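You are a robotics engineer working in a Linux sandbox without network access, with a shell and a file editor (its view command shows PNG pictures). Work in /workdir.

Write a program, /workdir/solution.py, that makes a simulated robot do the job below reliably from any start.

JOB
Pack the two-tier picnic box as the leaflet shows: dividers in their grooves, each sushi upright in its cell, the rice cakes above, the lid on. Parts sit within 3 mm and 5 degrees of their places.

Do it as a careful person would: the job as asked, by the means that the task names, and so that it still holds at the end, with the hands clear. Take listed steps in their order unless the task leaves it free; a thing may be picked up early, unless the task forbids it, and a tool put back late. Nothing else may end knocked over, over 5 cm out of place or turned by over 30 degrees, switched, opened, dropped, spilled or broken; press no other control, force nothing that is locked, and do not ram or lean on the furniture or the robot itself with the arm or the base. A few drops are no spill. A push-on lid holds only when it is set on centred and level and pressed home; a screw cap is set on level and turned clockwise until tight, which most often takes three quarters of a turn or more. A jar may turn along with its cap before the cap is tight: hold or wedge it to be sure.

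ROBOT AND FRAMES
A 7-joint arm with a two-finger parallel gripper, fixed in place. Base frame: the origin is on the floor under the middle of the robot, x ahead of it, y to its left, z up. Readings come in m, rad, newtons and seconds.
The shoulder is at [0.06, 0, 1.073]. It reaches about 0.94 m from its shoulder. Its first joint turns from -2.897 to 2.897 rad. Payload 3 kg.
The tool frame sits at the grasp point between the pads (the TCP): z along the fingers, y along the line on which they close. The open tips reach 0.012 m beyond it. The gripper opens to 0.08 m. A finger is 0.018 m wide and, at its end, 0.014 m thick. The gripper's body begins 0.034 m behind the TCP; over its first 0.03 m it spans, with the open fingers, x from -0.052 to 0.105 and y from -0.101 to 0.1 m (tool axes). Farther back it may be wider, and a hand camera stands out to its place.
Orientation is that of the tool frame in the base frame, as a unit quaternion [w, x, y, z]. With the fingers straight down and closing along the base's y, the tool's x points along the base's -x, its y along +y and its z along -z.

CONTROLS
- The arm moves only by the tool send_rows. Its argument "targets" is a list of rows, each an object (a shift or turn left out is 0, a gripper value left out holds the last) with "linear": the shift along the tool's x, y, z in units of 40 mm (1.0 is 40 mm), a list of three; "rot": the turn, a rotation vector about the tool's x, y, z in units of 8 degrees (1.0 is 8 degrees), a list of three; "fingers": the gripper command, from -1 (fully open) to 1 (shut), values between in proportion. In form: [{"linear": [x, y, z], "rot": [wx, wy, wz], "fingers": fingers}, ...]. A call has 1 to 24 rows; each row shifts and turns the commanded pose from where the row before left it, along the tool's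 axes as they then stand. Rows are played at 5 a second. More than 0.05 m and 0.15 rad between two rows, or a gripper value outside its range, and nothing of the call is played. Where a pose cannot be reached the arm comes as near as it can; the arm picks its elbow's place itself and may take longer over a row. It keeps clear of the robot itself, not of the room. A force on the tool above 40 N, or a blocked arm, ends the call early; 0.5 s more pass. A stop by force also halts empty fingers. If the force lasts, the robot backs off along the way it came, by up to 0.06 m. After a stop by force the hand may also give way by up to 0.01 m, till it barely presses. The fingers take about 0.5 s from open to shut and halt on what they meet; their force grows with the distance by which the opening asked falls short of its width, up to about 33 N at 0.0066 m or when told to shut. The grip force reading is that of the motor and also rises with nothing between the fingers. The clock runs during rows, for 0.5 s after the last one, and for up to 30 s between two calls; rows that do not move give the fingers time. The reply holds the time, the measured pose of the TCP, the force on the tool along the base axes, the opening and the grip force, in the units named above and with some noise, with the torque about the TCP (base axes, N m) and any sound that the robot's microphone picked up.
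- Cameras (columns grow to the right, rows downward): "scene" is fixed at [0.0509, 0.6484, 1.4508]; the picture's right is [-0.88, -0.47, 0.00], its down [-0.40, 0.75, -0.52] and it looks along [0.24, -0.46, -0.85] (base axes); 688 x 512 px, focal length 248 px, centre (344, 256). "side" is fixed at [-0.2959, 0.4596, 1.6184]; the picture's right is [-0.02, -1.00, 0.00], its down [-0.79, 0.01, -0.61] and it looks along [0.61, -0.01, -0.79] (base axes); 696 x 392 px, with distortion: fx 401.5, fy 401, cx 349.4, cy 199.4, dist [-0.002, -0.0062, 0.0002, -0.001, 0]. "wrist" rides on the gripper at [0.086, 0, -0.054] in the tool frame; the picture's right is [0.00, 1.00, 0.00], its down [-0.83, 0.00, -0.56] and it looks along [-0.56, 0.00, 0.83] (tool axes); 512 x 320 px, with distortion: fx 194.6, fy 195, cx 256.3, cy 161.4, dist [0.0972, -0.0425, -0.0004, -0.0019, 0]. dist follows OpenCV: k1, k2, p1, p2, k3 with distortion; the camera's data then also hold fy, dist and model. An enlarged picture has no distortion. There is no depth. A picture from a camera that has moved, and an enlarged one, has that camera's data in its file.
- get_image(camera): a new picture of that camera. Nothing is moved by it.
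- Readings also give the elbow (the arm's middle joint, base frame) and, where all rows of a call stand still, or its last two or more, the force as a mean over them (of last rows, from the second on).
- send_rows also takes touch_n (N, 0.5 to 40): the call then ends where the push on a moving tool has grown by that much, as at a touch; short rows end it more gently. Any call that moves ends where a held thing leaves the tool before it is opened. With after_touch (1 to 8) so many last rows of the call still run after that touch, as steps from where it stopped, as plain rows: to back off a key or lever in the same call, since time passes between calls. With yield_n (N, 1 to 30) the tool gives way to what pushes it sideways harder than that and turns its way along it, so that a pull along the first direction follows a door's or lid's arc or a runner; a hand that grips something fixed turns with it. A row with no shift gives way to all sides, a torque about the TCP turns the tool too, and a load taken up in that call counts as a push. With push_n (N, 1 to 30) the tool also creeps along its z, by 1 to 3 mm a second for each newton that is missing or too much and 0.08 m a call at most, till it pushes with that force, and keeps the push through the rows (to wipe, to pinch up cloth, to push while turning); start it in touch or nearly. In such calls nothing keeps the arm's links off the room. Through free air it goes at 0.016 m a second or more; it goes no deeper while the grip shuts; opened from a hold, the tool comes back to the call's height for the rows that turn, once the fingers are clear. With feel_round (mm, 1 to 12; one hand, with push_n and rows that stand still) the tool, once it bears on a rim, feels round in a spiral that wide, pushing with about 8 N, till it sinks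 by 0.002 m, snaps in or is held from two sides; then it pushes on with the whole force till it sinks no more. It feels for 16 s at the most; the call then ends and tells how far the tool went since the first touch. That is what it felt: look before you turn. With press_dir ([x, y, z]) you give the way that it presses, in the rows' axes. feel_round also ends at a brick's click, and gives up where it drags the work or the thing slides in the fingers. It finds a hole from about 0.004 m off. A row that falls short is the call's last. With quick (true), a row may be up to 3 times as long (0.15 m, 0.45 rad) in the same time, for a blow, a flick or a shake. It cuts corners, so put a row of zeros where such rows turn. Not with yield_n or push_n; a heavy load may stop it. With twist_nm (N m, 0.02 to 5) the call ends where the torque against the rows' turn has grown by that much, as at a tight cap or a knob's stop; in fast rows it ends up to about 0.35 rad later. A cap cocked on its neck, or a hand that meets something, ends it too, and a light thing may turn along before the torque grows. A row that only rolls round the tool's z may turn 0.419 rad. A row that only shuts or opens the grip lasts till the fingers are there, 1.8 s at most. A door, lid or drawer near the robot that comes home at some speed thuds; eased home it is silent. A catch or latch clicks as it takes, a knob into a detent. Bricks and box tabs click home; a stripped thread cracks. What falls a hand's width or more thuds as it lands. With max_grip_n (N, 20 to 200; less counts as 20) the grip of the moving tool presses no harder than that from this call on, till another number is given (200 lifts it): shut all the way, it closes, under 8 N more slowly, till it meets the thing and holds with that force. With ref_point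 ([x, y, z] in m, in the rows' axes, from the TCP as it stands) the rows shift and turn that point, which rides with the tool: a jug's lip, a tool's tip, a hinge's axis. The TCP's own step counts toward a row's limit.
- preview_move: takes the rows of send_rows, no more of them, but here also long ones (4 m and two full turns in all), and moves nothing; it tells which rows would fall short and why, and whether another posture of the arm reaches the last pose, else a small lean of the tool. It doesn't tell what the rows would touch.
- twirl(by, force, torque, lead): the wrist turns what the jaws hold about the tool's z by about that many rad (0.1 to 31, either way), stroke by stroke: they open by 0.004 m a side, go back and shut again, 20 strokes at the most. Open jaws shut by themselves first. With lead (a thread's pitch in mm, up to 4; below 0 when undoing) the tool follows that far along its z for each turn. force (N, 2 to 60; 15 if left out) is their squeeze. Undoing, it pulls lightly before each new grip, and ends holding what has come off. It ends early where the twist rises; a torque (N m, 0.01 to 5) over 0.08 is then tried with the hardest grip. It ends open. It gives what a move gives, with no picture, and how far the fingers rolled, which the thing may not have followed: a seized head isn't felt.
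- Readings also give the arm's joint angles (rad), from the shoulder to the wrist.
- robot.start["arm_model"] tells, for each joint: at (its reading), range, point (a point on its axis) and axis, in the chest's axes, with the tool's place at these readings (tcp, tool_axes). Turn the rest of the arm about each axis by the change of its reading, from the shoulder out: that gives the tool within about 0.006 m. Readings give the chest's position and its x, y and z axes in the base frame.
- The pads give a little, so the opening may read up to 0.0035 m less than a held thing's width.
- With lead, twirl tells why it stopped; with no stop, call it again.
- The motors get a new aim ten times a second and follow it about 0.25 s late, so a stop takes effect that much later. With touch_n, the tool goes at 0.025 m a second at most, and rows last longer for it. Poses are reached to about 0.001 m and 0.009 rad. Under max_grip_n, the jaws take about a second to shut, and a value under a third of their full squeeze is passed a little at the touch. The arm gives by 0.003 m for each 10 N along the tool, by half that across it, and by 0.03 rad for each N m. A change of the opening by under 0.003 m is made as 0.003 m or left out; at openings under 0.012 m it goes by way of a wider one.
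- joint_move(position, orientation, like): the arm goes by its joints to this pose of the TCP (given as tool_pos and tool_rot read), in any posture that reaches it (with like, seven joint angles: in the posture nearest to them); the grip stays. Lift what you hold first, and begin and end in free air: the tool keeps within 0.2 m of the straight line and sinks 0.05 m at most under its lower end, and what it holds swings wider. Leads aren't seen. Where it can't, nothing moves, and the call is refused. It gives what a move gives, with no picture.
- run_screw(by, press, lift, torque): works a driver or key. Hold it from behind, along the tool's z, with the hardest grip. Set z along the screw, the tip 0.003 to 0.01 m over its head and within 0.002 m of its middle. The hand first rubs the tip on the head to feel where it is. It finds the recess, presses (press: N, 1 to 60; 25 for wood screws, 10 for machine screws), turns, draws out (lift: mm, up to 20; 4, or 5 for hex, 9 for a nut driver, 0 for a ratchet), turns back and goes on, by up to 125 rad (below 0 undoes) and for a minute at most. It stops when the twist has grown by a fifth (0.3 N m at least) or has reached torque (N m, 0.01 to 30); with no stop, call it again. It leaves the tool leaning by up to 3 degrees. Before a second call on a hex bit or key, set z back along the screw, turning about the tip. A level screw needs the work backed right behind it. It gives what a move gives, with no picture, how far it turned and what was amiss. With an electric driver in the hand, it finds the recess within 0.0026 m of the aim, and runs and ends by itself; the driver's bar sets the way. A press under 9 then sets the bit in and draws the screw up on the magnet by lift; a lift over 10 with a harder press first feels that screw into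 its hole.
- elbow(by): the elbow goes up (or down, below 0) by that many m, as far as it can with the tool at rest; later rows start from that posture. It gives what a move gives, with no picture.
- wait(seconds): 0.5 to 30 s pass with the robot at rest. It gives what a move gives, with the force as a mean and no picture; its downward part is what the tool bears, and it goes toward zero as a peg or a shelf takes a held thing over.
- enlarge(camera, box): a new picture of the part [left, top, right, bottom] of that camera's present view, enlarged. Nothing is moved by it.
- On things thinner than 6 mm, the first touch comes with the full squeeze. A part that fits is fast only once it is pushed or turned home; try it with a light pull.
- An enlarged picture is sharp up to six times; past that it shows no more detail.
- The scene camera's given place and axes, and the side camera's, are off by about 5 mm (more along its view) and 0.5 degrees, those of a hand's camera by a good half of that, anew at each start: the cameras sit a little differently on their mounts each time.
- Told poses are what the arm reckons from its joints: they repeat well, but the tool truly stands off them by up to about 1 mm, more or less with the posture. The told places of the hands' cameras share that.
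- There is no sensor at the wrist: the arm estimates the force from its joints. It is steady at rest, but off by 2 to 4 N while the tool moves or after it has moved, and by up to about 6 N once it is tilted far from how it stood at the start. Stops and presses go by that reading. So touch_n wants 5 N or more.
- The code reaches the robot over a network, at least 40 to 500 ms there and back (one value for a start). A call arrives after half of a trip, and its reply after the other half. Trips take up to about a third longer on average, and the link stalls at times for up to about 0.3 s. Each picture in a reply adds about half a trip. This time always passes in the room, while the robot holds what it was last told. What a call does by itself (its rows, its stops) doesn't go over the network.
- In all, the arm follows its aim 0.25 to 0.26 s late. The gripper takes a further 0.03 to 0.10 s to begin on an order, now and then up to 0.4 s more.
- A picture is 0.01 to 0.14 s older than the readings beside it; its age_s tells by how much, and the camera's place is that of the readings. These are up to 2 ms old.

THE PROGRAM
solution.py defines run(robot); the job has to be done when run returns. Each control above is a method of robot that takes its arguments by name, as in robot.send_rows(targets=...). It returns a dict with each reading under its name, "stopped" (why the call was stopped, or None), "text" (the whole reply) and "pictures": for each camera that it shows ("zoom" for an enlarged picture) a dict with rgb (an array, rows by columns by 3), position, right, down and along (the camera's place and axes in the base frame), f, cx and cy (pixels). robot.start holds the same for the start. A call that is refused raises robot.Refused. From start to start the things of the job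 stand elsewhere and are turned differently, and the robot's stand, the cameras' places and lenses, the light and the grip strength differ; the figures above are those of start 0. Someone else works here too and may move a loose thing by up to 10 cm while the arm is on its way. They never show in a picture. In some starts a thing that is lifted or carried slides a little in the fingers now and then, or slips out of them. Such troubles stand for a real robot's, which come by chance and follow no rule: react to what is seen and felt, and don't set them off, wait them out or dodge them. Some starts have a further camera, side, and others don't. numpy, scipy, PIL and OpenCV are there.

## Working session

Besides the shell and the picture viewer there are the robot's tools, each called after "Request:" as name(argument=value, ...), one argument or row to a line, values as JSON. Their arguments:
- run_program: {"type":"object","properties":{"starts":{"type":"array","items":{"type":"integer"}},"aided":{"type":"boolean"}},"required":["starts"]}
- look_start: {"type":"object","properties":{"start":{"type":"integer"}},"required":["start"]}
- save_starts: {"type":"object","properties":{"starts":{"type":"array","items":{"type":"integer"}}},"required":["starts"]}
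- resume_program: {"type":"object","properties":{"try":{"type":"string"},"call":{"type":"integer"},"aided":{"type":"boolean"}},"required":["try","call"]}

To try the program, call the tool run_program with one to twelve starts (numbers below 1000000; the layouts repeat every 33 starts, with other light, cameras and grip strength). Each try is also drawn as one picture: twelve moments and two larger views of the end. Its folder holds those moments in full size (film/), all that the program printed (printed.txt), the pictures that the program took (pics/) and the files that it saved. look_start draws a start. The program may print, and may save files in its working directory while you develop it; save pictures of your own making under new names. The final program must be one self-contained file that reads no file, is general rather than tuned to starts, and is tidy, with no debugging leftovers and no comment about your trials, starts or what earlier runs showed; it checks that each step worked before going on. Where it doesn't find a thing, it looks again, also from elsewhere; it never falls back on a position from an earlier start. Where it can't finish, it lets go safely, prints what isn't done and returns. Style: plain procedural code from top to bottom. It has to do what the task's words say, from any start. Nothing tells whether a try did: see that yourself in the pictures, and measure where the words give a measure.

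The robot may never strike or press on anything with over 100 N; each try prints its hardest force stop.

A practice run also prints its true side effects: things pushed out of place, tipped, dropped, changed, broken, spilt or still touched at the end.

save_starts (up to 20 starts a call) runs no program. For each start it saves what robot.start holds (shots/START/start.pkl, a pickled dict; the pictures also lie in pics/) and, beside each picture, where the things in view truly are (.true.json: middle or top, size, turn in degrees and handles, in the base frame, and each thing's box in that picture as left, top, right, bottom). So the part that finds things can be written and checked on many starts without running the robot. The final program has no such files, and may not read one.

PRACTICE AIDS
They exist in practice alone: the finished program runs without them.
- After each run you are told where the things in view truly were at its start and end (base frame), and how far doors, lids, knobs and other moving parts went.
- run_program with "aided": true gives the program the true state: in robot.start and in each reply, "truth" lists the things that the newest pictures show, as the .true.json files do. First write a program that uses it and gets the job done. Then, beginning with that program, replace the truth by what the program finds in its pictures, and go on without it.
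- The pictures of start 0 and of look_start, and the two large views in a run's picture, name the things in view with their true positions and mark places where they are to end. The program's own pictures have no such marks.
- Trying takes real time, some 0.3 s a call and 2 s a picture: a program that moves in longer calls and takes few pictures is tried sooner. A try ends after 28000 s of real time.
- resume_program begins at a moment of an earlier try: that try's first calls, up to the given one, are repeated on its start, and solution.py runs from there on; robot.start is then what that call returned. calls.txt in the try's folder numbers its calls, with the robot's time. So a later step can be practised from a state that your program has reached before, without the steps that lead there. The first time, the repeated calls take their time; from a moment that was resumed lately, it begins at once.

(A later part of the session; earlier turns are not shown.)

```bash
cd /workdir && cat dev/p5.py dev/p6.py
```

```text
# ---------------------------------------------------------------- what stands where, and the room between

@dataclass(eq=False)
class Thing:
    kind: str
    place: np.ndarray
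    host: object = None     # the tier in or on which it has been set


def ring_points(half, height, spacing):
    return np.vstack([points for points, _, _ in rectangle(half, height, None, spacing)])


def sheet_points(half, height, spacing):
    x, y = np.meshgrid(*(np.linspace(-size, size, round(2 * size / spacing) + 1) for size in half))
    return np.c_[x.ravel(), y.ravel(), np.full(x.size, height)]


def surface_points(kind):
    """Points on those parts of a thing that the hand could run into."""
    if kind in FOOD:
        return BODIES[FOOD[kind][2]]
    if kind in DIVIDER_LENGTH:
        return np.vstack([ring_points([DIVIDER_LENGTH[kind] / 2, DIVIDER_THICKNESS / 2], height, spacing)
                          for height, spacing in ((DIVIDER_HEIGHT, 1.5 * MM), (12 * MM, 4 * MM), (0, 20 * MM))])
    if kind == 'lid':
        return np.vstack([sheet_points(TIER_HALF, LID_TOP, 7 * MM), sheet_points(HANDLE_HALF, HANDLE_TOP, 3 * MM),
                          ring_points(TIER_HALF, LID_TOP, 2 * MM), ring_points(TIER_HALF, 0, 20 * MM)])
    ribs = [(0, TIER_INNER_HALF[1] - 3 * MM)] if kind == 'upper' else [
        (SHORT_GROOVE, TIER_INNER_HALF[1] - 3 * MM), (TIER_INNER_HALF[0] - 3 * MM, LONG_GROOVE)]
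    return np.vstack([ring_points(TIER_INNER_HALF, TIER_HEIGHT, MM), ring_points(TIER_HALF, TIER_HEIGHT, 2 * MM),
                      ring_points(TIER_INNER_HALF, 32 * MM, 4 * MM), sheet_points(TIER_INNER_HALF, TIER_FLOOR, 12 * MM)]
                     + [ring_points(TIER_HALF, height * MM, 5 * MM) for height in (0, 17, 34)]
                     + [sheet_points([4 * MM, 4 * MM], RIB_TOP, 4 * MM) + [x * a, y * b, 0]
                        for (x, y), a, b in product(ribs, (1, -1), (1, -1))])


SURFACES = {kind: surface_points(kind) for kind in [*FOOD, *DIVIDER_LENGTH, 'lid', 'lower', 'upper']}


def things(*kinds):
    return [thing for thing in now.things if thing.kind in kinds]


def loose(*kinds):
    return [thing for thing in things(*kinds) if thing.host is None and thing is not now.held]


def base(thing):
    return thing if thing.host is None else base(thing.host)


def stack(thing):
    """A thing and all that moves with it."""
    return [other for other in now.things if base(other) is base(thing)]


def relocate(thing, place):
    change = place @ np.linalg.inv(thing.place)
    for other in stack(thing):
        other.place = change @ other.place


def extent(kind, margin=0.0):
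    return np.array([SURFACES[kind].min(0) - margin, SURFACES[kind].max(0) + margin])


def centre(thing):
    return apply(thing.place, extent(thing.kind).mean(0))


def tilt(place):
    return angle_between(place[:3, 2], UP)


def carried():
    """The pose of the held thing."""
    return now.tool @ inverse(now.grip)


def obstacles(*but):
    return np.vstack([now.leaflet, now.rails] + [apply(thing.place, SURFACES[thing.kind]) for thing in now.things
                                                 if thing not in but and base(thing) is not now.held])


def around(points, centre, close=0.07, far=0.26):
    """All the points close to a place, and some of those farther off."""
    distance = np.linalg.norm(points[:, :2] - centre[:2], axis=1)
    return np.vstack([points[distance < close], points[(distance >= close) & (distance < far)][::3]])


def box_distance(boxes, points):
    if not len(points):
        return 1.0
    gaps = np.maximum(boxes[:, None, 0] - points, points - boxes[:, None, 1])
    outside = np.maximum(gaps, 0)
    return float(np.sqrt(np.einsum('ijk,ijk->ij', outside, outside).min()) or gaps.max(2).min())


def lowest(tool, boxes):
    """The height of the lowest corner of some of the hand's boxes."""
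    slope = tool[2, :3] * [1, -np.sign(tool[2, 1]), 1]
    return tool[2, 3] + np.minimum(boxes[:, 0] * slope, boxes[:, 1] * slope).sum(1).min()


def clearance(tool, opening, points, floor=None, load=None):
    """The least distance of the hand, the wrist and a load from the points and from a level floor."""
    floor = now.table if floor is None else floor
    boxes, local, wrist = hand_boxes(opening), apply(inverse(tool), points), wrist_state(tool)[2]
    local[:, 1] = np.abs(local[:, 1])
    room = min(box_distance(boxes, local[local[:, 2] < 0.04]), lowest(tool, boxes) - floor,
               min(np.linalg.norm(points - wrist, axis=1).min(initial=1), wrist[2] - floor) - WRIST_RADIUS)
    if load is not None:
        place, box = tool @ inverse(now.grip), extent(load.kind)
        room = min(room, box_distance(box[None], apply(inverse(place), points)),
                   apply(place, corners(*box))[:, 2].min() - floor)
    return room


def strain(tools, spare=5 * MM):
    """How awkward tool poses are for the arm; infinite beyond its reach."""
    distance, twist, _ = wrist_state(tools)
    lean = np.arccos(np.clip(-tools[..., 2, 2], -1, 1))
    end_stop = np.minimum(twist - TWIST_MIN, TWIST_MAX - twist)
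    cost = ((lean / (30 * DEG)) ** 2 + np.maximum(0, 1 - (WRIST_FAR - distance) / 0.03) ** 2
            + np.maximum(0, 1 - end_stop / (20 * DEG)) + 0.08 * np.abs(twist - wrist_state(now.tool)[1]))
    possible = (distance > WRIST_NEAR) & (distance < WRIST_FAR - spare) & (end_stop > spare * 10) & (lean < 56 * DEG)
    return np.where(possible, cost, np.inf)


def best_tool(tools, extra, opening, points, ample, least, bound=np.inf, spare=5 * MM):
    """The easiest of these tool poses that leaves room for the hand, as (cost, index)."""
    costs, best = strain(tools, spare) + extra, (bound, None)
    for index in np.argsort(costs):
        if costs[index] >= best[0]:
            break
        room = clearance(tools[index], opening, points)
        cost = costs[index] + 3 * max(0, (ample - room) / (ample - least)) ** 2
        if room >= least and cost < best[0]:
            best = cost, index
    return best if best[1] is not None else (np.inf, None)


# ---------------------------------------------------------------- travelling and looking

def lifted(tool, height, pull=0.0):
    """The pose at another height, drawn toward the robot by pull."""
    toward = unit((now.shoulder - tool[:3, 3]) * [1, 1, 0])
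    return within_reach(pose(tool[:3, 3] + (height - tool[2, 3]) * UP + pull * toward, tool[:3, :3]))


def route(goal, opening):
    """Stations of the lowest way up, across and down that keeps clear of everything."""
    points, start = obstacles(), now.tool

    def free(a, b, margin, floor=None):
        return all(clearance(tool, opening, around(points, tool[:3, 3], far=0.32), floor, now.held) > margin
                   for tool in map(within_reach, line(a, b, 0.015)))

    ends = [min(clearance(tool, opening, points, None, now.held), 8 * MM) - 1.5 * MM for tool in (start, goal)]
    far = length((goal - start)[:2, 3]) > 0.03
    for rise, pull in product((0, 0.015, 0.03, 0.05, 0.08, 0.12, 0.17, 0.24), (0, 0.1)):
        height = max(start[2, 3], goal[2, 3]) + rise
        over = [lifted(start, height), lifted(start, height, pull), lifted(goal, height, pull), lifted(goal, height)]
        if (all(free(a, b, 12 * MM, now.table + 0.045 * far) for a, b in zip(over, over[1:]))
                and free(start, over[0], ends[0]) and free(over[3], goal, ends[1])):
            return [start, *over, goal]
    raise Trouble('there is no free way for the hand')


def travel(goal, opening=None):
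    """Go to a pose in free air. A stop on the way is a reason to check what is held."""
    for _ in range(4):
        if abs(now.joints[2]) > 1.0:
            keep(now.robot.elbow(by=0.2))
        stations = route(goal, max(now.opening, opening or 0))
        step = 0.028 if now.held is not None else 0.045
        path = [within_reach(tool) for a, b in zip(stations, stations[1:])
                if np.abs(a - b).max() > MM for tool in line(a, b, step)]
        stopped = follow(path + [within_reach(goal)], opening)
        distance, angle = miss(within_reach(goal))
        if stopped and now.held is not None:
            check_grip()
        if not stopped and distance < 6 * MM and angle < 3 * DEG:
            return
    raise Trouble('the arm does not get to its pose')


def viewpoint(point, distance, slant=32 * DEG, headings=None, earlier=(), but=()):
    """A tool pose from which the camera sees a point well, and from another side than the earlier pictures."""
    options, points = [], around(obstacles(*but), point, far=0.4)
    headings = np.arange(0, 360, 15) * DEG if headings is None else headings
    for heading, farther in product(headings, (1, 1.3, 1.7)):
        way = np.sin(slant) * spin(heading)[:, 0] - np.cos(slant) * UP
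        tool = within_reach(pose(point - farther * distance * way - hand(heading) @ now.mount[:3, 3], hand(heading)))
        eye = tool @ now.mount
        sight = unit(point - eye[:3, 3])
        stray = angle_between(sight, way)
        alike = sum(max(0, 1 - angle_between(sight, point - camera(other)[:3, 3]) / (65 * DEG)) for other in earlier)
        if stray < 24 * DEG:
            cost = strain(lifted(tool, tool[2, 3], 0.03), 0) + 2 * stray + farther + 4 * alike
            options.append((cost, tool, sight))
    best, whole = (np.inf, None), around(obstacles(), point, far=0.4)
    for cost, tool, sight in sorted(options, key=lambda option: option[0]):
        if cost < best[0] and clearance(tool, FULL_OPENING, whole, None, now.held) > 15 * MM:
            ahead = (point - points) @ sight
            aside = np.linalg.norm(np.cross(points - point, sight), axis=1)[ahead > 8 * MM]
            cost += 3 * max(0, 1 - aside.min(initial=1) / (18 * MM))
            best = min(best, (cost, tool), key=lambda option: option[0])
    if best[1] is None:
        raise Trouble('the camera cannot get a view')
    return best[1]


def hull(kind, margin):
    """Points whose convex outline takes in a thing of this kind."""
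    if kind in FOOD:
        return FOOD_MIDDLE + (SURFACES[kind] - FOOD_MIDDLE) * (1 + margin / (15 * MM))
    return corners(*extent(kind, margin))


def look(thing=None, margin=10 * MM):
    """A picture past what is held; with a thing, enlarged to where it is thought to be."""
    picture = take(None if thing is None else apply(thing.place, hull(thing.kind, margin)))
    if now.held is not None:
        cover(picture, apply(carried(), hull(now.held.kind, 3 * MM)), picture.open_view, 0)
    return picture


# ---------------------------------------------------------------- finding things

STOCK = {'lower': 1, 'upper': 1, 'lid': 1, 'tuna': 2, 'salmon': 2, 'egg': 2, 'cucumber': 2, 'plum': 1,
         'pink': 2, 'green': 2}
TIERS = ('lower', 'upper')
FLAT = np.array([20 * MM, 20 * MM, 0, 0, 0, 10 * DEG])
FREE = np.array([20 * MM] * 3 + [10 * DEG] * 3)
COARSE, FINE = np.array([20, 12, 6, 3, 1.5]) * MM, np.array([6, 3, 1.5, 1]) * MM
OVERVIEW_HEIGHT = 0.31


def model(kind):
    if kind in FOOD:
        return food_model(kind)
    if kind in DIVIDER_LENGTH:
        return divider_model(kind)
    return lid_edges if kind == 'lid' else tier_edges


def facing(place, way):
    """Of the two poses that a half turn makes alike, the one whose y axis points more this way."""
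    return place if place[:3, 1] @ way >= 0 else place @ pose([0, 0, 0], spin(np.pi))


def over_box(point):
    """Whether a point lies within the outline of a tier or the lid."""
    return any(np.all(np.abs(apply(inverse(part.place), point)[:2]) < TIER_HALF) for part in things(*TIERS, 'lid'))


def notice_box(picture):
    """Note the tiers and the lid in a wide picture: new ones, and those that have been moved."""
    for kinds, places in ((TIERS, spot_tiers(picture)), (('lid',), spot_lids(picture, now.table))):
        for place in places:
            known = [thing for thing in things(*kinds) if thing is not now.held]
            nearest = min(known, key=lambda thing: length((thing.place - place)[:3, 3]), default=None)
            distance = np.inf if nearest is None else length((nearest.place - place)[:3, 3])
            if distance > 0.13 and len(things(*kinds)) < len(kinds):
                now.things.append(Thing(kinds[-1], place))
            elif distance > 15 * MM and nearest is not None:
                place[2, 3] = nearest.place[2, 3]
                place, share = fit([picture], model(nearest.kind), place, FLAT, COARSE)
                if share > 0.7:
                    relocate(nearest, facing(place, nearest.place[:3, 1]))


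def notice_food(picture):
    """Note the food in a wide picture. Returns the pieces that it shows."""
    eye, shown = camera(picture)[:3, 3], []
    for kind, middle, _ in spot_food(picture):
        sight = unit(middle - eye)
        same = [thing for thing in things(kind) if length(np.cross(centre(thing) - eye, sight)) < 22 * MM]
        if not same and not over_box(middle):
            same = [Thing(kind, pose([*middle[:2], now.table], np.eye(3)))]
            now.things += same
        shown += same
    for kind in FOOD:
        missed = [thing for thing in loose(kind) if thing not in shown and in_view(picture, [centre(thing)])[0]]
        missed.sort(key=lambda thing: length(centre(thing) - eye))
        for thing in missed[:max(0, len(things(kind)) - STOCK[kind])]:
            now.things.remove(thing)
    return shown


def notice(picture):
    notice_box(picture)
    return notice_food(picture)


def overviews():
    """Tool poses high over the table, on arcs round the robot."""
    for radius, way in ((0.53, 1), (0.36, -1), (0.66, 1)):
        for offset in np.array([-56, -28, 0, 28, 56]) * way * DEG:
            heading = now.table_bearing + offset
            position = now.shoulder + radius * spin(heading)[:, 0]
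            yield within_reach(pose([*position[:2], now.table + OVERVIEW_HEIGHT], hand(heading)))


def look_round(found):
    """Look over the table till found() holds."""
    for tool in overviews():
        if found():
            return
        travel(tool, None if now.held else FULL_OPENING)
        now.views.append(look())
        notice(now.views[-1])


def views_of(thing, distance, count=2):
    """Enlarged pictures of a thing from different sides."""
    pictures = []
    for _ in range(count):
        travel(viewpoint(centre(thing), distance, earlier=pictures, but=stack(thing)))
        pictures.append(look(thing))
    return pictures


def begin(robot):
    """Find where the table is, from the tiers in the first pictures."""
    now.robot = robot
    keep(robot.start)
    now.shoulder = np.array(robot.start['chest position']) + robot.start['arm_model']['point'][0]
    now.correction, now.things, now.views, now.held = np.eye(4), [], [], None
    now.leaflet = now.rails = np.zeros((0, 3))
    raws = robot.start['pictures']
    now.gains = balance([raws['wrist']])
    now.lens = develop(raws['wrist'], now.gains, True)
    now.mount = inverse(now.tool) @ now.lens.told
    tiers = [place for name, raw in raws.items() for place in spot_tiers(develop(raw, balance([raw]), name == 'wrist'))]
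    for heading in np.array([0, 30, 60, 90, 60, 30, 0, -30, -60, -90]) * DEG:
        if not tiers:
            position = now.shoulder + 0.45 * spin(heading)[:, 0]
            follow(line(now.tool, pose([*position[:2], robot.start['tool_pos'][2]], hand(heading))))
            tiers = spot_tiers(take())
    if not tiers:
        raise Trouble('no tier is to be seen')
    middle = np.median([place[:3, 3] for place in tiers], 0)
    now.table, now.table_bearing = middle[2], bearing(middle - now.shoulder)


def calibrate(tier):
    """Fit the camera's seat on the hand to views of a tier and of the finger pads."""
    pads = take(apply(now.tool, corners(*np.array([[-12, -56, -9], [12, 56, 14]]) * MM)))
    pads.open_view[:] = 1
    pictures = views_of(tier, 0.25, 4)
    place, share = fit(pictures, tier_edges, tier.place, LEVEL, np.r_[COARSE, MM], [pads])
    if share < 0.6:
        now.correction = np.eye(4)
        raise Trouble('the views of a tier do not agree')
    tier.place = place
    return pictures


def survey():
    """Find everything on the table, and tell the tiers apart."""
    now.things, now.views, now.rack = [], [], None
    travel(list(overviews())[2], FULL_OPENING)
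    now.gains = balance([now.robot.get_image(camera='wrist')['pictures']['wrist']])
    look_round(lambda: len(now.views) >= 5 and len(things(*TIERS)) == 2 and spot_leaflet(now.views) is not None)
    if len(things(*TIERS)) < 2:
        raise Trouble('a tier is missing')
    leaflet = spot_leaflet(now.views)
    now.leaflet = now.leaflet if leaflet is None else leaflet
    near, far = sorted(things(*TIERS), key=lambda tier: length(centre(tier) - now.shoulder))
    pictures = {near: calibrate(near), far: views_of(far, 0.25)}
    far.place, share = fit(pictures[far], tier_edges, far.place, LEVEL, COARSE)
    if share < 0.6:
        raise Trouble('the views of a tier do not agree')
    lower = max(pictures, key=lambda tier: np.mean([grooves(picture, tier.place) for picture in pictures[tier]]))
    lower.kind, lower.place = 'lower', facing(lower.place, centre(lower) - now.shoulder)
    now.table, now.things = min(near.place[2, 3], far.place[2, 3]), [near, far]
    for picture in now.views:
        notice(picture)
    look_round(lambda: all(len(things(kind)) >= count for kind, count in STOCK.items()))
    find_dividers()


def find_dividers():
    """Look at the rack for its dividers."""
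    if now.rack is None:
        racks = [rack for rack in map(spot_rack, now.views) if rack]
        if not racks:
            raise Trouble('the rack is not to be seen')
        now.rack = max(racks, key=lambda rack: rack[0])[1]
    for _ in range(3):
        before, across = now.rack, bearing(now.rack[:3, 1]) + np.array([0, np.pi])
        travel(viewpoint(before[:3, 3] + 20 * MM * UP, 0.26, 28 * DEG, across, but=things(*DIVIDER_LENGTH)))
        now.rack = (spot_rack(look()) or (0, before))[1]
        if length((now.rack - before)[:3, 3]) < 20 * MM:
            break
    picture = take(apply(now.rack, slab([0.11, 0.1], 0, 25 * MM)))
    now.things = [thing for thing in now.things if thing not in loose(*DIVIDER_LENGTH)]
    for kind, place in spot_dividers(picture, now.rack):
        if not over_box(place[:3, 3]):
            now.things.append(Thing('plain' if kind == 'short' and notches(picture, place) < 0.4 else kind, place))
    offsets = [apply(inverse(now.rack), thing.place[:3, 3]) for thing in loose(*DIVIDER_LENGTH)]
    if len(offsets) > 2:
        rail = sheet_points([9 * MM, np.ptp(offsets, 0)[1] / 2 + 16 * MM], 12 * MM, 4 * MM) + np.mean(offsets, 0)
        now.rails = apply(now.rack, np.vstack([rail + [side * 56 * MM, 0, 0] for side in (1, -1)]))


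def search(picture, thing):
    """Look for a rigid thing all round its last place. Returns whether it is there."""
    others = [other for other in things(*TIERS) if other not in stack(thing)]
    rim, tries = ring_points(TIER_HALF, extent(thing.kind)[1, 2], 10 * MM), []
    for x, y, angle in product(*[np.arange(-105, 106, 35) * MM] * 2, np.array([0, -20, 20]) * DEG):
        place, share = fit([picture], model(thing.kind), nudged(thing.place, [x, y, 0, 0, 0, angle]), FLAT, COARSE[:4])
        if share > 0.6 and all(length((other.place - place)[:2, 3]) > 0.1 for other in others):
            tries.append((share * in_view(picture, apply(place, rim)).mean(), place))
    merit, place = max(tries, key=lambda result: result[0], default=(0, None))
    if merit > 0.3:
        relocate(thing, facing(place, thing.place[:3, 1]))
    return merit > 0.3


def examine_food(thing):
    """Measure a piece of food from two sides. Returns the pictures."""
    travel(viewpoint(centre(thing), 0.16, but=[thing]), FULL_OPENING)
    wide = look()
    notice(wide)
    sights = [middle for kind, middle, _ in spot_food(wide) if kind == thing.kind]
    middle = min(sights, key=lambda middle: length(middle - centre(thing)), default=centre(thing))
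    if thing not in now.things:
        raise Trouble(f'the {thing.kind} piece is not where it was')
    if length((middle - centre(thing))[:2]) < 25 * MM:
        thing.place[:2, 3] += (middle - centre(thing))[:2]
    pictures = [look(thing, 14 * MM)]
    travel(viewpoint(centre(thing), 0.16, earlier=pictures, but=[thing]))
    pictures.append(look(thing, 14 * MM))
    place, merit = fit_food(thing.kind, pictures, centre(thing))
    if merit < 0.6:
        now.things.remove(thing)
        notice(look())
        raise Trouble(f'the {thing.kind} piece is not where it was')
    thing.place = place
    return pictures


def examine(thing):
    """Measure a thing from two sides. Returns the pictures."""
    if thing.kind in FOOD:
        return examine_food(thing)
    if thing.kind in DIVIDER_LENGTH:
        travel(viewpoint(centre(thing), 0.2, 18 * DEG, bearing(thing.place[:3, 1]) + np.array([0, np.pi]), but=[thing]))
        pictures = [look(thing)]
    else:
        pictures = views_of(thing, 0.25)
    place, share = fit(pictures, model(thing.kind), thing.place, FLAT, FINE)
    if share > 0.45:
        relocate(thing, place)
        return pictures
    picture = look()
    notice(picture)
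    if thing.kind in DIVIDER_LENGTH:
        find_dividers()
    elif not search(picture, thing):
        old = thing.place
        look_round(lambda: thing.place is not old)
    raise Trouble(f'the {thing.kind} part is not where it was')


def rim_in_sight(tier, tool):
    """How many of a tier's four walls the camera would see well past the held thing."""
    view = SimpleNamespace(**{**vars(now.lens), 'told': tool @ now.mount, 'open_view': np.ones_like(now.lens.open_view)})
    mask_fingers(view, tool)
    if now.held is not None:
        cover(view, apply(tool @ inverse(now.grip), hull(now.held.kind, 5 * MM)), view.open_view, 0)
    return sum(min(in_view(view, apply(tier.place, points)).sum() / 14, 1) for points, _, _ in tier_edges(None))


def refit(tier, picture):
    """Correct a tier's pose from a close picture. Returns whether the tier is about where it was."""
    place, share = fit([picture], tier_edges, tier.place, [5 * MM, 5 * MM, 0.1 * MM, 0, 0, 3 * DEG], FINE)
    if share > 0.55:
        relocate(tier, place)
    return share > 0.55


def track(tier, tool):
    """Measure a tier from this pose, or from one near it that shows more of its rim."""
    shifts = np.array(list(product(*[np.arange(-120, 121, 30) * MM] * 2, (0, 0.04, 0.08, 0.13, 0.18))))
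    shifts = shifts[np.argsort(np.linalg.norm(shifts, axis=1))]
    for _ in range(3):
        points, best = around(obstacles(), tool[:3, 3], far=0.45), (np.inf, tool)
        for shift in shifts:
            if length(shift) - 4 * 0.2 > best[0]:
                break
            moved = within_reach(pose(tool[:3, 3] + shift, tool[:3, :3]))
            cost = length((moved - tool)[:3, 3]) - 0.2 * rim_in_sight(tier, moved)
            if cost < best[0] and clearance(moved, now.opening, points, None, now.held) > 5 * MM:
                best = cost, moved
        travel(best[1])
        if refit(tier, look(tier)):
            return
        old = tier.place
        if not search(look(), tier):
            look_round(lambda: tier.place is not old)
        tool = within_reach(tier.place @ inverse(old) @ tool)
    raise Trouble(f'the {tier.kind} tier is not where it was')


def colour_share(colour, points):
    """How much of this colour the wide pictures show at points, where most of them agree."""
    seen = [np.where(in_view(view, points), sample(likeness(view, colour), project(view, points)[0]), np.nan)
            for view in now.views]
    return float(np.ma.median(np.ma.masked_invalid(seen), axis=0).filled(0).mean())


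def free_spot(near):
    """A place on the bare table, within easy reach and away from everything."""
    outline = cv2.convexHull(np.array([centre(thing)[:2] for thing in now.things] + now.outline, np.float32))
    points, options = obstacles()[::3, :2], []
    for x, y in product(np.arange(-0.75, 0.75, 0.02), repeat=2):
        spot = np.array([*(now.shoulder[:2] + [x, y]), now.table])
        if 0.42 < np.hypot(x, y) < 0.72 and cv2.pointPolygonTest(outline, tuple(spot[:2]), True) > -0.02:
            disc = spot + np.vstack([circle(radius * MM, 0, count=12)[0] for radius in (12, 24, 36)])
            if colour_share('white', disc) > 0.93:
                room = min(np.linalg.norm(points - spot[:2], axis=1).min(), 0.11)
                options.append((length(spot - near) - 6 * room + abs(np.hypot(x, y) - 0.6), spot))
    if not options:
        raise Trouble('there is no free place on the table')
    return min(options, key=lambda option: option[0])[1]
```

```bash
cd /workdir && cat dev/p7.py
```

```text
# ---------------------------------------------------------------- planning grips

@dataclass
class Grip:
    cost: float
    tool: np.ndarray        # the tool's pose in the thing's frame
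    wide: float             # the openings for coming near, for holding and for letting go
    hold: float
    release: float


@dataclass
class Target:
    host: object            # a tier, or None for the table
    place: np.ndarray       # in the host's frame
    level: float = 0.0      # how far above the place the finger tips have to stay


# Each shape of food: the height at which it is held, and the three openings, in mm.
FOOD_GRIPS = {'dome': (17, 48, 31.5, 37), 'roll': (23, 48, 31.5, 37), 'cake': (13, 58, 40, 47)}


def grip_at(cost, point, contact, rotation, openings):
    """A grip that has a point of the thing at a contact point of the tool (both in mm)."""
    return Grip(cost, pose((point - rotation @ contact) * MM, rotation), *np.array(openings) * MM)


def list_grips(kind):
    grips, leans = [], np.array([0, -6, 6, -12, 12, -18, 18, -24, 24]) * DEG
    if kind in FOOD:
        waist, *openings = FOOD_GRIPS[FOOD[kind][2]]
        steep = np.array([side * angle for angle in range(32, 170, 8) for side in (1, -1)]) * DEG
        for lean, aside, depth in product(np.r_[leans, steep], (0, 4, -4), (8, 5)):
            cost = 0.1 * abs(aside) + 0.1 * (8 - depth) + 0.3 * abs(lean)
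            grips.append(grip_at(cost, [0, 0, waist], [aside, 0, depth], hand(0, lean), openings))
    elif kind in DIVIDER_LENGTH:
        for lean in leans:
            point = [-10 if kind == 'long' else 0, 0, 24]
            grips.append(grip_at(abs(lean), point, [0, 0, 0], hand(0, lean), (14, 0, 12)))
    elif kind == 'lid':
        for lean in leans:
            grips.append(grip_at(abs(lean), [-15, 0, 19], [0, 0, 5], hand(0, lean), (34, 0, 26)))
            grips.append(grip_at(abs(lean) + 1, [0, 0, 19], [0, 0, 5], hand(np.pi / 2, lean), (76, 0, 72)))
    else:
        for (x, y, cost), way, lean, roll in product(((0, -80.5, 0), (-92.5, 0, 0.3)), (1, -1), leans, (0, 4, 8)):
            along = np.array([-y, x, 0]) / np.hypot(x, y)
            rotation = turn(along * roll * DEG) @ hand(bearing(way * along), lean)
            grips.append(grip_at(cost + 2 * abs(lean) + 0.2 * roll, [x, y, 44], [0, 0, 2], rotation, (22, 0, 16)))
    roomy = [grip for grip in grips
             if box_distance(hand_boxes(grip.wide)[4:], apply(inverse(grip.tool), SURFACES[kind])) > 4 * MM]
    return sorted(roomy, key=lambda grip: grip.cost)


GRIPS = {kind: list_grips(kind) for kind in SURFACES}


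def likenesses(kind):
    """The turns about the upright that leave a thing as it is."""
    return np.array([pose([0, 0, 0], spin(angle * DEG)) for angle in range(0, 360, 4 if kind in FOOD else 180)])


def target_place(target):
    return target.place if target.host is None else target.host.place @ target.place


def set_poses(kind, target, grip):
    """Tool poses that set a thing on its target, and their costs; food may be let go a little above it."""
    place = target_place(target)
    tools = pose(place[:3, 3], np.eye(3)) @ likenesses(kind) @ pose([0, 0, 0], place[:3, :3]) @ grip
    if kind not in FOOD:
        return tools, np.zeros(len(tools))
    least = max(0.5 * MM, place[2, 3] + target.level - lowest(tools[0], hand_boxes(0.04)[:1]))
    drops = np.repeat(least + np.array([0, 2, 5, 9]) * MM, len(tools))
    tools = np.tile(tools, (4, 1, 1))
    tools[:, 2, 3] += drops
    return tools, 0.25 * drops / MM


def hindrances(thing, target):
    """The points that the hand has to keep clear of at a target."""
    passed = things('long', 'short') if target.level else []
    return around(obstacles(thing, *passed), target_place(target)[:3, 3])


def plan(thing, target):
    """The best way to take a thing so that it can be set on its target, as (cost, its pose, grip)."""
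    here, there = around(obstacles(thing), centre(thing)), hindrances(thing, target)
    if thing.kind in FOOD and centre(thing)[2] > now.table + 16.5 * MM and tilt(thing.place) < 60 * DEG:
        here = np.vstack([here, sheet_points([45 * MM] * 2, now.table + 9 * MM, 5 * MM) + centre(thing) * [1, 1, 0]])
    places, best = thing.place @ likenesses(thing.kind), (np.inf, None, None)
    for grip in GRIPS[thing.kind]:
        tools, costs = set_poses(thing.kind, target, grip.tool)
        easiest = grip.cost + np.min(strain(tools) + costs)
        if easiest >= best[0]:
            continue
        cost, index = best_tool(places @ grip.tool, 0, grip.wide, here, 5 * MM, MM, best[0] - easiest)
        if index is not None:
            total = best_tool(tools, costs + cost + grip.cost, grip.release, there, 3.5 * MM, 0.8 * MM, best[0])[0]
            best = min(best, (total, places[index], grip), key=lambda option: option[0])
    return best


# ---------------------------------------------------------------- taking and setting down

def backed(tool, distance):
    return nudged(tool, [0, 0, -distance, 0, 0, 0])


def rise(height):
    follow([within_reach(tool) for tool in line(now.tool, raised(now.tool, height), 0.015)])


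def check_grip():
    """See whether the held thing is still there, and how it sits in the fingers."""
    thing, edges = now.held, model(now.held.kind)
    picture = take(apply(carried(), hull(thing.kind, 10 * MM)))
    if thing.kind in FOOD:
        edges, spread = squashed_model(thing.kind, now.opening + 0.5 * MM), [3 * MM, 0.3 * MM, 3 * MM, 0, 8 * DEG, 0]
    elif thing.kind in DIVIDER_LENGTH:
        spread = [3 * MM, 0.3 * MM, 0.1 * MM, 0, 0.1 * DEG, 0.5 * DEG]
    else:
        spread = FREE / 4
    place, share = fit([picture], edges, carried(), spread, np.r_[10 * MM, FINE])
    if share < 0.35:
        thing.place, now.held = pose([*carried()[:2, 3], now.table], spin(bearing(carried()[:3, 0]))), None
        raise Trouble(f'the {thing.kind} piece is not in the fingers')
    change = inverse(carried()) @ place
    slid = length(apply(change, FOOD_MIDDLE) - FOOD_MIDDLE) > 1.8 * MM or tilt(change) > 5 * DEG
    if slid or thing.kind not in FOOD:
        now.grip = inverse(place) @ now.tool


def close_softly(grip):
    """Shut the fingers just enough to feel a piece of food."""
    for tighter in np.array([0, 1, 2]) * MM:
        set_opening(grip.hold - tighter)
        squeezes = []
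        for _ in range(4):
            keep(now.robot.wait(seconds=0.5))
            squeezes.append(now.squeeze)
        if np.mean(squeezes[1:]) > 0.4:
            return
        set_opening(grip.release)
    raise Trouble('the fingers feel nothing')


def pick(thing, place, grip, pictures):
    """Take a thing, after a last look from just above it."""
    travel(backed(place @ grip.tool, 0.04), grip.wide)
    last = look(thing)
    spread = FLAT / 4 if thing.kind not in FOOD else [5 * MM] * 3 + [0, 0, 0]
    share = fit([last], model(thing.kind), place, np.zeros(6), FINE[1:2])[1]
    if share < 0.4:
        raise Trouble(f'the {thing.kind} piece is not where it was')
    thing.host = None
    relocate(thing, fit([*pictures, last], model(thing.kind), place, spread, FINE[1:])[0])
    tool = thing.place @ grip.tool
    stopped = (follow(line(now.tool, backed(tool, 0.025), 0.02)) or follow(line(now.tool, tool, 0.005), touch_n=8)
               or settle(tool))
    if stopped and miss(tool)[0] > 2 * MM:
        follow(line(now.tool, backed(tool, 0.04), 0.015))
        raise Trouble(f'the fingers meet something beside the {thing.kind} piece')
    if thing.kind in FOOD:
        close_softly(grip)
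    else:
        set_opening(grip.hold)
    now.held, now.grip, now.release = thing, inverse(thing.place) @ now.tool, grip.release
    if thing.kind in FOOD:
        now.grip[1, 3] = 0
    rise(0.035)
    check_grip()


def set_pose(target):
    """The best tool pose for setting the held thing on its target."""
    tools, costs = set_poses(now.held.kind, target, now.grip)
    index = best_tool(tools, costs, now.release, hindrances(now.held, target), 3.5 * MM, 0.3 * MM, spare=0)[1]
    if index is None:
        raise Trouble(f'the {now.held.kind} piece cannot be set down as it is held')
    return tools[index]


def let_go():
    relocate(now.held, carried())
    now.held = None
    if set_opening(now.release):
        set_opening(now.release)
    follow([within_reach(tool) for tool in line(now.tool, backed(now.tool, 0.012), 0.006)])
    rise(0.05)


def set_down(target):
    """Carry the held thing to its target and let it go there."""
    kind, hover = now.held.kind, 0.055 if now.held.kind not in (*TIERS, 'lid') else 0.025
    for aside in np.array([0, 0, 1, -1, 2, -2]) * MM:
        if target.host is not None:
            track(target.host, raised(set_pose(target), hover))
        travel(raised(set_pose(target), hover))
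        check_grip()
        tool = nudged(set_pose(target), [0, aside * (kind not in FOOD), 0, 0, 0, 0])
        settle(within_reach(raised(tool, hover - 5 * MM)))
        if kind in FOOD:
            stopped = follow(line(now.tool, tool, 0.005), touch_n=8) or settle(tool, 0.3 * MM)
            seated = miss(tool)[0] < 2 * MM
        else:
            stopped = (follow(line(now.tool, raised(tool, 6 * MM), 0.003), touch_n=10)
                       or follow(line(now.tool, raised(tool, -8 * MM), 0.0015), touch_n=10))
            seated = stopped and now.tool[2, 3] - tool[2, 3] < (8 * MM if kind in DIVIDER_LENGTH else 2.5 * MM)
        if seated:
            thing = now.held
            let_go()
            offset = inverse(target_place(target)) @ thing.place
            relocate(thing, target_place(target) if kind not in FOOD else raised(thing.place, -offset[2, 3]))
            thing.host = target.host
            return
        rise(tool[2, 3] + hover - now.tool[2, 3])
    raise Trouble(f'the {kind} piece does not go into its place')


def table_targets(thing):
    """Ways to stand a piece of food on a free spot: upright, or tilted so that it falls or comes nearer to that."""
    spot = free_spot(centre(thing))
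    for angle in (0, 12, -12, 24, -24, 85, -85):
        if abs(angle) < 30 or tilt(thing.place) > 100 * DEG:
            rotation = turn([0, angle * DEG, 0])
            yield Target(None, pose(spot - (SURFACES[thing.kind] @ rotation[2]).min() * UP, rotation))


def restage(thing, pictures):
    """Move a piece of food to where it is easier to take."""
    for target in table_targets(thing):
        cost, place, grip = plan(thing, target)
        if grip is not None:
            pick(thing, place, grip, pictures)
            set_down(target)
            return
    raise Trouble(f'the {thing.kind} piece cannot be taken')


def put_away():
    """Set what is held back on the table."""
    thing = now.held
    if thing.kind in FOOD:
        for target in table_targets(thing):
            if np.isfinite(strain(set_poses(thing.kind, target, now.grip)[0]).min()):
                return set_down(target)
    set_down(Target(None, thing.place))


# ---------------------------------------------------------------- the job

DIVIDER_TOP = 25.2 * MM

# The leaflet's steps: what goes in which tier, where (mm; x to the right, y to the back) and how turned.
STEPS = [
    ('long', 'lower', 0, 26, 8, 0), ('long', 'lower', 0, -26, 8, 0),
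    ('short', 'lower', -30, 0, 8, 90), ('short', 'lower', 30, 0, 8, 90),
    ('tuna', 'lower', -60, -52, 8, 0), ('tuna', 'lower', 60, 52, 8, 0),
    ('salmon', 'lower', -60, 52, 8, 0), ('salmon', 'lower', 60, -52, 8, 0),
    ('plum', 'lower', 0, 0, 8, 0),
    ('cucumber', 'lower', -60, 0, 8, 0), ('cucumber', 'lower', 60, 0, 8, 0),
    ('egg', 'lower', 0, 52, 8, 0), ('egg', 'lower', 0, -52, 8, 0),
    ('upper', 'lower', 0, 0, 47, 0),
    ('plain', 'upper', 0, 0, 8, 90),
    ('pink', 'upper', -45, 37, 8, 0), ('pink', 'upper', -45, -37, 8, 0),
    ('green', 'upper', 45, 37, 8, 0), ('green', 'upper', 45, -37, 8, 0),
    ('lid', 'upper', 0, 0, 47, 0),
]


def step_target(step):
    kind, tier, x, y, z, angle = step
    level = DIVIDER_TOP if kind in FOOD and tier == 'lower' else 0.0
    return Target(things(tier)[0], pose(np.array([x, y, z]) * MM, spin(angle * DEG)), level)


def choose(kind):
    """The loose thing of this kind that is nearest to the robot."""
    if not loose(kind) and kind in DIVIDER_LENGTH:
        find_dividers()
    look_round(lambda: loose(kind))
    if not loose(kind):
        raise Trouble(f'no {kind} piece is to be seen')
    return min(loose(kind), key=lambda thing: length(centre(thing) - now.shoulder))


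def grooves_in_reach(place, but=()):
    """Whether the dividers that are left could be set into the lower tier if it stood so."""
    tier, known = things('lower')[0], now.things
    old, now.things = tier.place, [thing for thing in known if thing not in but]
    relocate(tier, place)
    reached = all(plan(loose(step[0])[0], step_target(step))[0] < 3.5 for step in STEPS[:4] if loose(step[0]))
    now.things = known
    relocate(tier, old)
    return reached


def bring_near():
    """Shift the lower tier a little if its grooves are out of reach, clearing food out of the way."""
    tier = things('lower')[0]
    if grooves_in_reach(tier.place):
        return
    toward, box, options = unit((now.shoulder - centre(tier)) * [1, 1, 0]), extent('lower')[None], []
    fixed = around(obstacles(*stack(tier), *things(*FOOD)), centre(tier), 0.25, 0.25)
    for shift, way, angle in product(np.arange(0, 100, 7.5) * MM, range(-60, 61, 20), range(-25, 26, 5)):
        place = pose(tier.place[:3, 3] + shift * spin(way * DEG) @ toward, spin(angle * DEG) @ tier.place[:3, :3])
        food = [thing for thing in loose(*FOOD) if box_distance(box, apply(inverse(place), [centre(thing)])) < 28 * MM]
        cost = abs(shift - 0.03) / 0.045 + abs(way) / 200 + abs(angle) / 60 + len(food) + 5 * (shift > 0.046)
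        options.append((cost, place, food))
    for _, place, food in sorted(options, key=lambda option: option[0]):
        if (box_distance(box, apply(inverse(place), fixed)) > 9 * MM
                and all(grooves_in_reach(pose(place[:3, 3] - spare * toward, place[:3, :3]), food) for spare in (6 * MM, 0))
                and colour_share('wood', apply(place, ring_points(TIER_HALF + 5 * MM, 8 * MM, 4 * MM))) < 0.03):
            break
    else:
        raise Trouble('the lower tier cannot be brought within reach')
    for thing in food:
        restage(thing, examine(thing))
    pictures = examine(tier)
    target = Target(None, pose([*place[:2, 3], tier.place[2, 3]], place[:3, :3]))
    _, start, grip = plan(tier, target)
    if grip is None:
        raise Trouble('the lower tier cannot be taken')
    pick(tier, start, grip, pictures)
    set_down(target)
    examine(tier)


def inspect(thing, target):
    """Look at a thing that has been set in its place. Returns how far off it is, in m and in rad."""
    host, slant = target.host, 22 * DEG
    headings = bearing(thing.place[:3, 1]) + np.array([-30, 0, 30, 150, 180, 210]) * DEG
    travel(viewpoint(centre(thing), 0.2, slant, headings if thing.kind in DIVIDER_LENGTH else None, but=[thing]))
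    picture = look(host)
    if thing.kind not in (*TIERS, 'lid'):
        refit(host, picture)
    if thing.kind in FOOD:
        edges, spread = food_model(thing.kind, True), [10 * MM, 10 * MM, 0, 0, 0, 0]
    else:
        edges, spread = model(thing.kind), [3 * MM, 3 * MM, 0, 0, 0, 3 * DEG]
    place, share = fit([picture], edges, thing.place, spread, np.r_[10 * MM, FINE])
    return inverse(target_place(target)) @ place, share


def pack(step):
    """Do one step of the leaflet."""
    if step[0] in ('long', 'short'):
        bring_near()
    target = step_target(step)
    thing = choose(step[0])
    for rounds in range(4):
        pictures = examine(thing)
        cost, place, grip = plan(thing, target)
        if thing.kind not in FOOD or cost < (10 if rounds == 0 else np.inf):
            break
        restage(thing, pictures)
    if grip is None:
        raise Trouble(f'the {thing.kind} piece cannot be taken')
    pick(thing, place, grip, pictures)
    set_down(target)
    inspect(thing, target)


def persist(action, *arguments, tries=5):
    """Do something, beginning anew when it goes wrong."""
    for attempt in range(tries):
        try:
            return action(*arguments)
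        except (Trouble, now.robot.Refused) as trouble:
            print(f'Trying again: {trouble}.')
            if now.held is not None:
                put_away()
            if attempt == tries - 1:
                raise Trouble(str(trouble))


def run(robot):
    left = list(STEPS)
    try:
        begin(robot)
        persist(survey)
        now.outline = [centre(thing)[:2] for thing in now.things]
        while left:
            persist(pack, left[0])
            left.pop(0)
    except (Trouble, robot.Refused) as trouble:
        print(f'Stopped: {trouble}. Not packed: {", ".join(step[0] for step in left)}.')
        if now.held is not None:
            let_go()
    rise(0.08)
```

```bash
cd /workdir && cat dev/dbg.py; cat dev/vr.py; cat dev/ed.py; cat dev/build.sh; wc runs/015_start2/log.txt runs/015_start16/log.txt; ls runs/015_start2 | head -30
```

```text
# ======== debug hooks (not part of the final program)
import time as _time, pickle as _pickle, traceback as _tb
np.set_printoptions(precision=1, suppress=True, linewidth=200)
_LOG = open('log.txt', 'w'); _S = SimpleNamespace(t=0, call=0, pic=0, truth=[], depth=0, recs=[], raw=None)
def _log(*a):
    print(f'[{_S.t:6.1f} c{_S.call} p{_S.pic}]' + ' ' * _S.depth, *a, file=_LOG, flush=True)
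def _ps(T): return f"{np.round(T[:3,3]*1000,1)} y{np.degrees(bearing(T[:3,0])):.1f} t{np.degrees(angle_between(T[:3,2],UP)):.1f}"
_NAMES = dict(lower='lower', upper='upper', lid='lid', long='long', short='short', plain='plain', tuna='tuna', salmon='salmon', egg='egg', cucumber='cucumber', plum='plum', pink='pink', green='green')
def _err(kind, place):
    c = apply(place, extent(kind).mean(0)); T = [t for t in _S.truth if _NAMES[kind] in t['name']]
    if not T: return ''
    t = min(T, key=lambda t: length(c - t['centre']))
    if length(c - t['centre']) > 0.15: return ''
    return f"ERR{(c - t['centre']) * 1e3} tilt{t['tilt']}" + ('' if kind in FOOD else f" dyaw{wrap(bearing(place[:3,0]) / DEG - t['yaw'], 180):.1f}")
class _Proxy:
    def __init__(s, r): s._r = r
    def __getattr__(s, n):
        f = getattr(s._r, n)
        if n in ('start', 'Refused'): return f
        def g(**k):
            r = f(**k); _S.call += 1; _S.t = r.get('time_s', _S.t)
            if n in ('get_image', 'enlarge'):
                _S.pic += 1
                if 'truth' in r: _S.truth = r['truth']
            if r.get('stopped'): _log('STOP', n, len(k.get('targets', [])), {a: b for a, b in k.items() if a != 'targets'}, r['stopped'][:110], 'F', np.array(r['ft_force']))
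            for line_ in r.get('text', '').split('\n'):
                if 'sound' in line_.lower() or 'heard' in line_.lower(): _log('SOUND', line_[:120])
            return r
        return g
def _wrap(name, after=None, before=None):
    f = globals()[name]
    def g(*a, **k):
        if before: _log(name, before(*a, **k))
        _S.depth += 1; t0 = _time.process_time()
        try: r = f(*a, **k)
        except Trouble as e:
            _log(name, 'TROUBLE', e); raise
        finally: _S.depth -= 1
        if after: _log(name, '->', after(r, *a, **k), f'({_time.process_time() - t0:.1f}s)')
        return r
    globals()[name] = g
_develop = develop
def develop(raw, gains, on_hand):
    p = _develop(raw, gains, on_hand); p.raw = raw; p.n = _S.pic; return p
def _rec(tag, pics, **k):
    _S.recs.append(dict(tag=tag, t=_S.t, pics=[dict(raw=p.raw, tool=p.tool, opening=p.opening, view=np.packbits(p.open_view), n=p.n) for p in pics], correction=now.correction, gains=now.gains, table=getattr(now, 'table', 0), truth=_S.truth, **k))
_fit = fit
def fit(pictures, model_, start, spread, reaches, pads=()):
    import sys
    r = _fit(pictures, model_, start, spread, reaches, pads); who = sys._getframe(1).f_code.co_name
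    if who in _WATCH:
        L = sys._getframe(1).f_locals; th = L.get('thing') or L.get('tier') or L.get('far')
        d = inverse(start) @ r[0]
        _log('fit', who, th.kind, f'share {r[1]:.2f} d{d[:3,3]*1e3} r{turn_vector(d[:3,:3])/DEG}', _err(th.kind, r[0]))
        _rec(who, pictures, kind=th.kind, start=start, place=r[0], share=r[1])
    return r
_WATCH = {'check_grip', 'pick', 'track', 'examine', 'calibrate', 'survey', 'inspect', 'refit'}
def _ff(r, kind, pictures, middle):
    _rec('food', pictures, kind=kind, start=pose(middle, np.eye(3)), place=r[0], share=r[1]); return f'{kind} {r[1]:.2f} {_ps(r[0])} {_err(kind, r[0])}'
_wrap('fit_food', _ff)
_wrap('survey', lambda r: f'table {now.table*1e3:.1f} leaflet {len(now.leaflet)} corr {now.correction[:3,3]*1e3} {turn_vector(now.correction[:3,:3])/DEG}\n' + '\n'.join(f'      {t.kind} {_ps(t.place)} d{length((centre(t)-now.shoulder)[:2]):.3f}' for t in now.things))
_wrap('find_dividers', lambda r: [t.kind for t in loose(*DIVIDER_LENGTH)])
_wrap('pack', None, lambda s: f'==================== {s}')
def _gs(g):
    z = g[:3, 2]; return f'lean {np.degrees(angle_between(z, -UP)):.0f} at {g[:3,3]*1e3}'
_wrap('plan', lambda r, *a: f'{r[0]:.1f} ' + (_gs(r[2].tool) + f' worldlean {np.degrees(angle_between((r[1] @ r[2].tool)[:3,2], -UP)):.0f}' if r[2] else ''))
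_wrap('pick', lambda r, *a: f'opening {now.opening*1e3:.1f} squeeze {now.squeeze:.1f}')
_wrap('restage', None, lambda *a: '')
_wrap('put_away', None, lambda *a: '')
_wrap('notches', lambda r, *a: round(r, 2))
_wrap('search', lambda r, *a: r)
def _lg():
    h = [t for t in things(*TIERS) if t is not now.held]; h = min(h, key=lambda t: length((carried() - t.place)[:3, 3] - 0.02 * UP))
    return f'{now.held.kind} rel {h.kind} {_ps(inverse(h.place) @ carried())} F{now.force} open {now.opening*1e3:.1f} sq {now.squeeze:.1f}'
_wrap('let_go', None, _lg)
_wrap('inspect', lambda r, *a: f'{_ps(r[0])} share {r[1]:.2f}'); _wrap('close_softly', lambda r, *a: f'{now.opening*1e3:.1f} {now.squeeze:.1f}')
_wrap('travel'); _wrap('set_down'); _wrap('examine')
_run = run
def run(robot):
    t0 = _time.time()
    try: _run(_Proxy(robot))
    except Exception: _log(_tb.format_exc()); print(_tb.format_exc()[-120:])
    _log('END real', round(_time.time() - t0), 'cpu', round(_time.process_time()))
    _pickle.dump(dict(recs=_S.recs, now={k: v for k, v in vars(now).items() if k in ('shoulder', 'table', 'mount', 'leaflet', 'rails')}), open('recs.pkl', 'wb'))
# vr.py run cols [x0.7] [nodraw] picnumbers...  : draw recorded fits
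import sys; sys.path.insert(0,'/workdir/dev')
from off import *
import glob as _g
R=load_recs(sys.argv[1]); ims=[]; k=1.0; dr=True
F=[f for f in sorted(_g.glob(f'/workdir/runs/{sys.argv[1]}/pics/*.png'),key=lambda f:int(f.split('/')[-1].split('_')[0])) if '/000_' not in f]
for a in sys.argv[3:]:
    if a[0]=='x': k=float(a[1:]); continue
    if a in('nodraw','draw'): dr=a=='draw'; continue
    hit=[(r,i) for r in R for i,q in enumerate(r['pics']) if q['n']==int(a)]
    if hit:
        own=[h for h in hit if h[0]['pics'][-1]['n']==int(a)]; r,i=own[-1] if own else hit[0]
        p=pics_of(r)[i]; im=show(p,k)
        if dr: draw(im,p,model(r['kind']),r['place'],k)
        ims.append(caption(im,f"{a} {r['tag']} {r['kind']} {r['share']:.2f}"))
    else:
        ims.append(caption(cv2.resize(np.clip(cv2.imread(F[int(a)-1])*R[-1]['gains'][::-1]*150,0,255).astype(np.uint8),None,fx=k,fy=k),a))
sheet(ims,int(sys.argv[2]))
def sub(f, old, new, count=1):
    f='/workdir/dev/'+f+'.py'; s=open(f).read(); assert s.count(old)>=1, (f, old[:60]); open(f,'w').write(s.replace(old,new) if count==0 else s.replace(old,new,count))
def between(f, a, b, new):
    f='/workdir/dev/'+f+'.py'; s=open(f).read(); i=s.index(a); j=s.index(b,i+1) if b else len(s); open(f,'w').write(s[:i]+new+s[j:])
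#!/bin/sh
cd /workdir; cat dev/p[1-9].py > solution.py
for x in "$@"; do cat dev/$x.py >> solution.py; done
python3 -m py_compile solution.py && wc -l solution.py
  202  3554 18373 runs/015_start2/log.txt
  211  3607 19418 runs/015_start16/log.txt
  413  7161 37791 total
calls.txt
film
film.png
log.txt
pics
printed.txt
recs.pkl
solution.py
```

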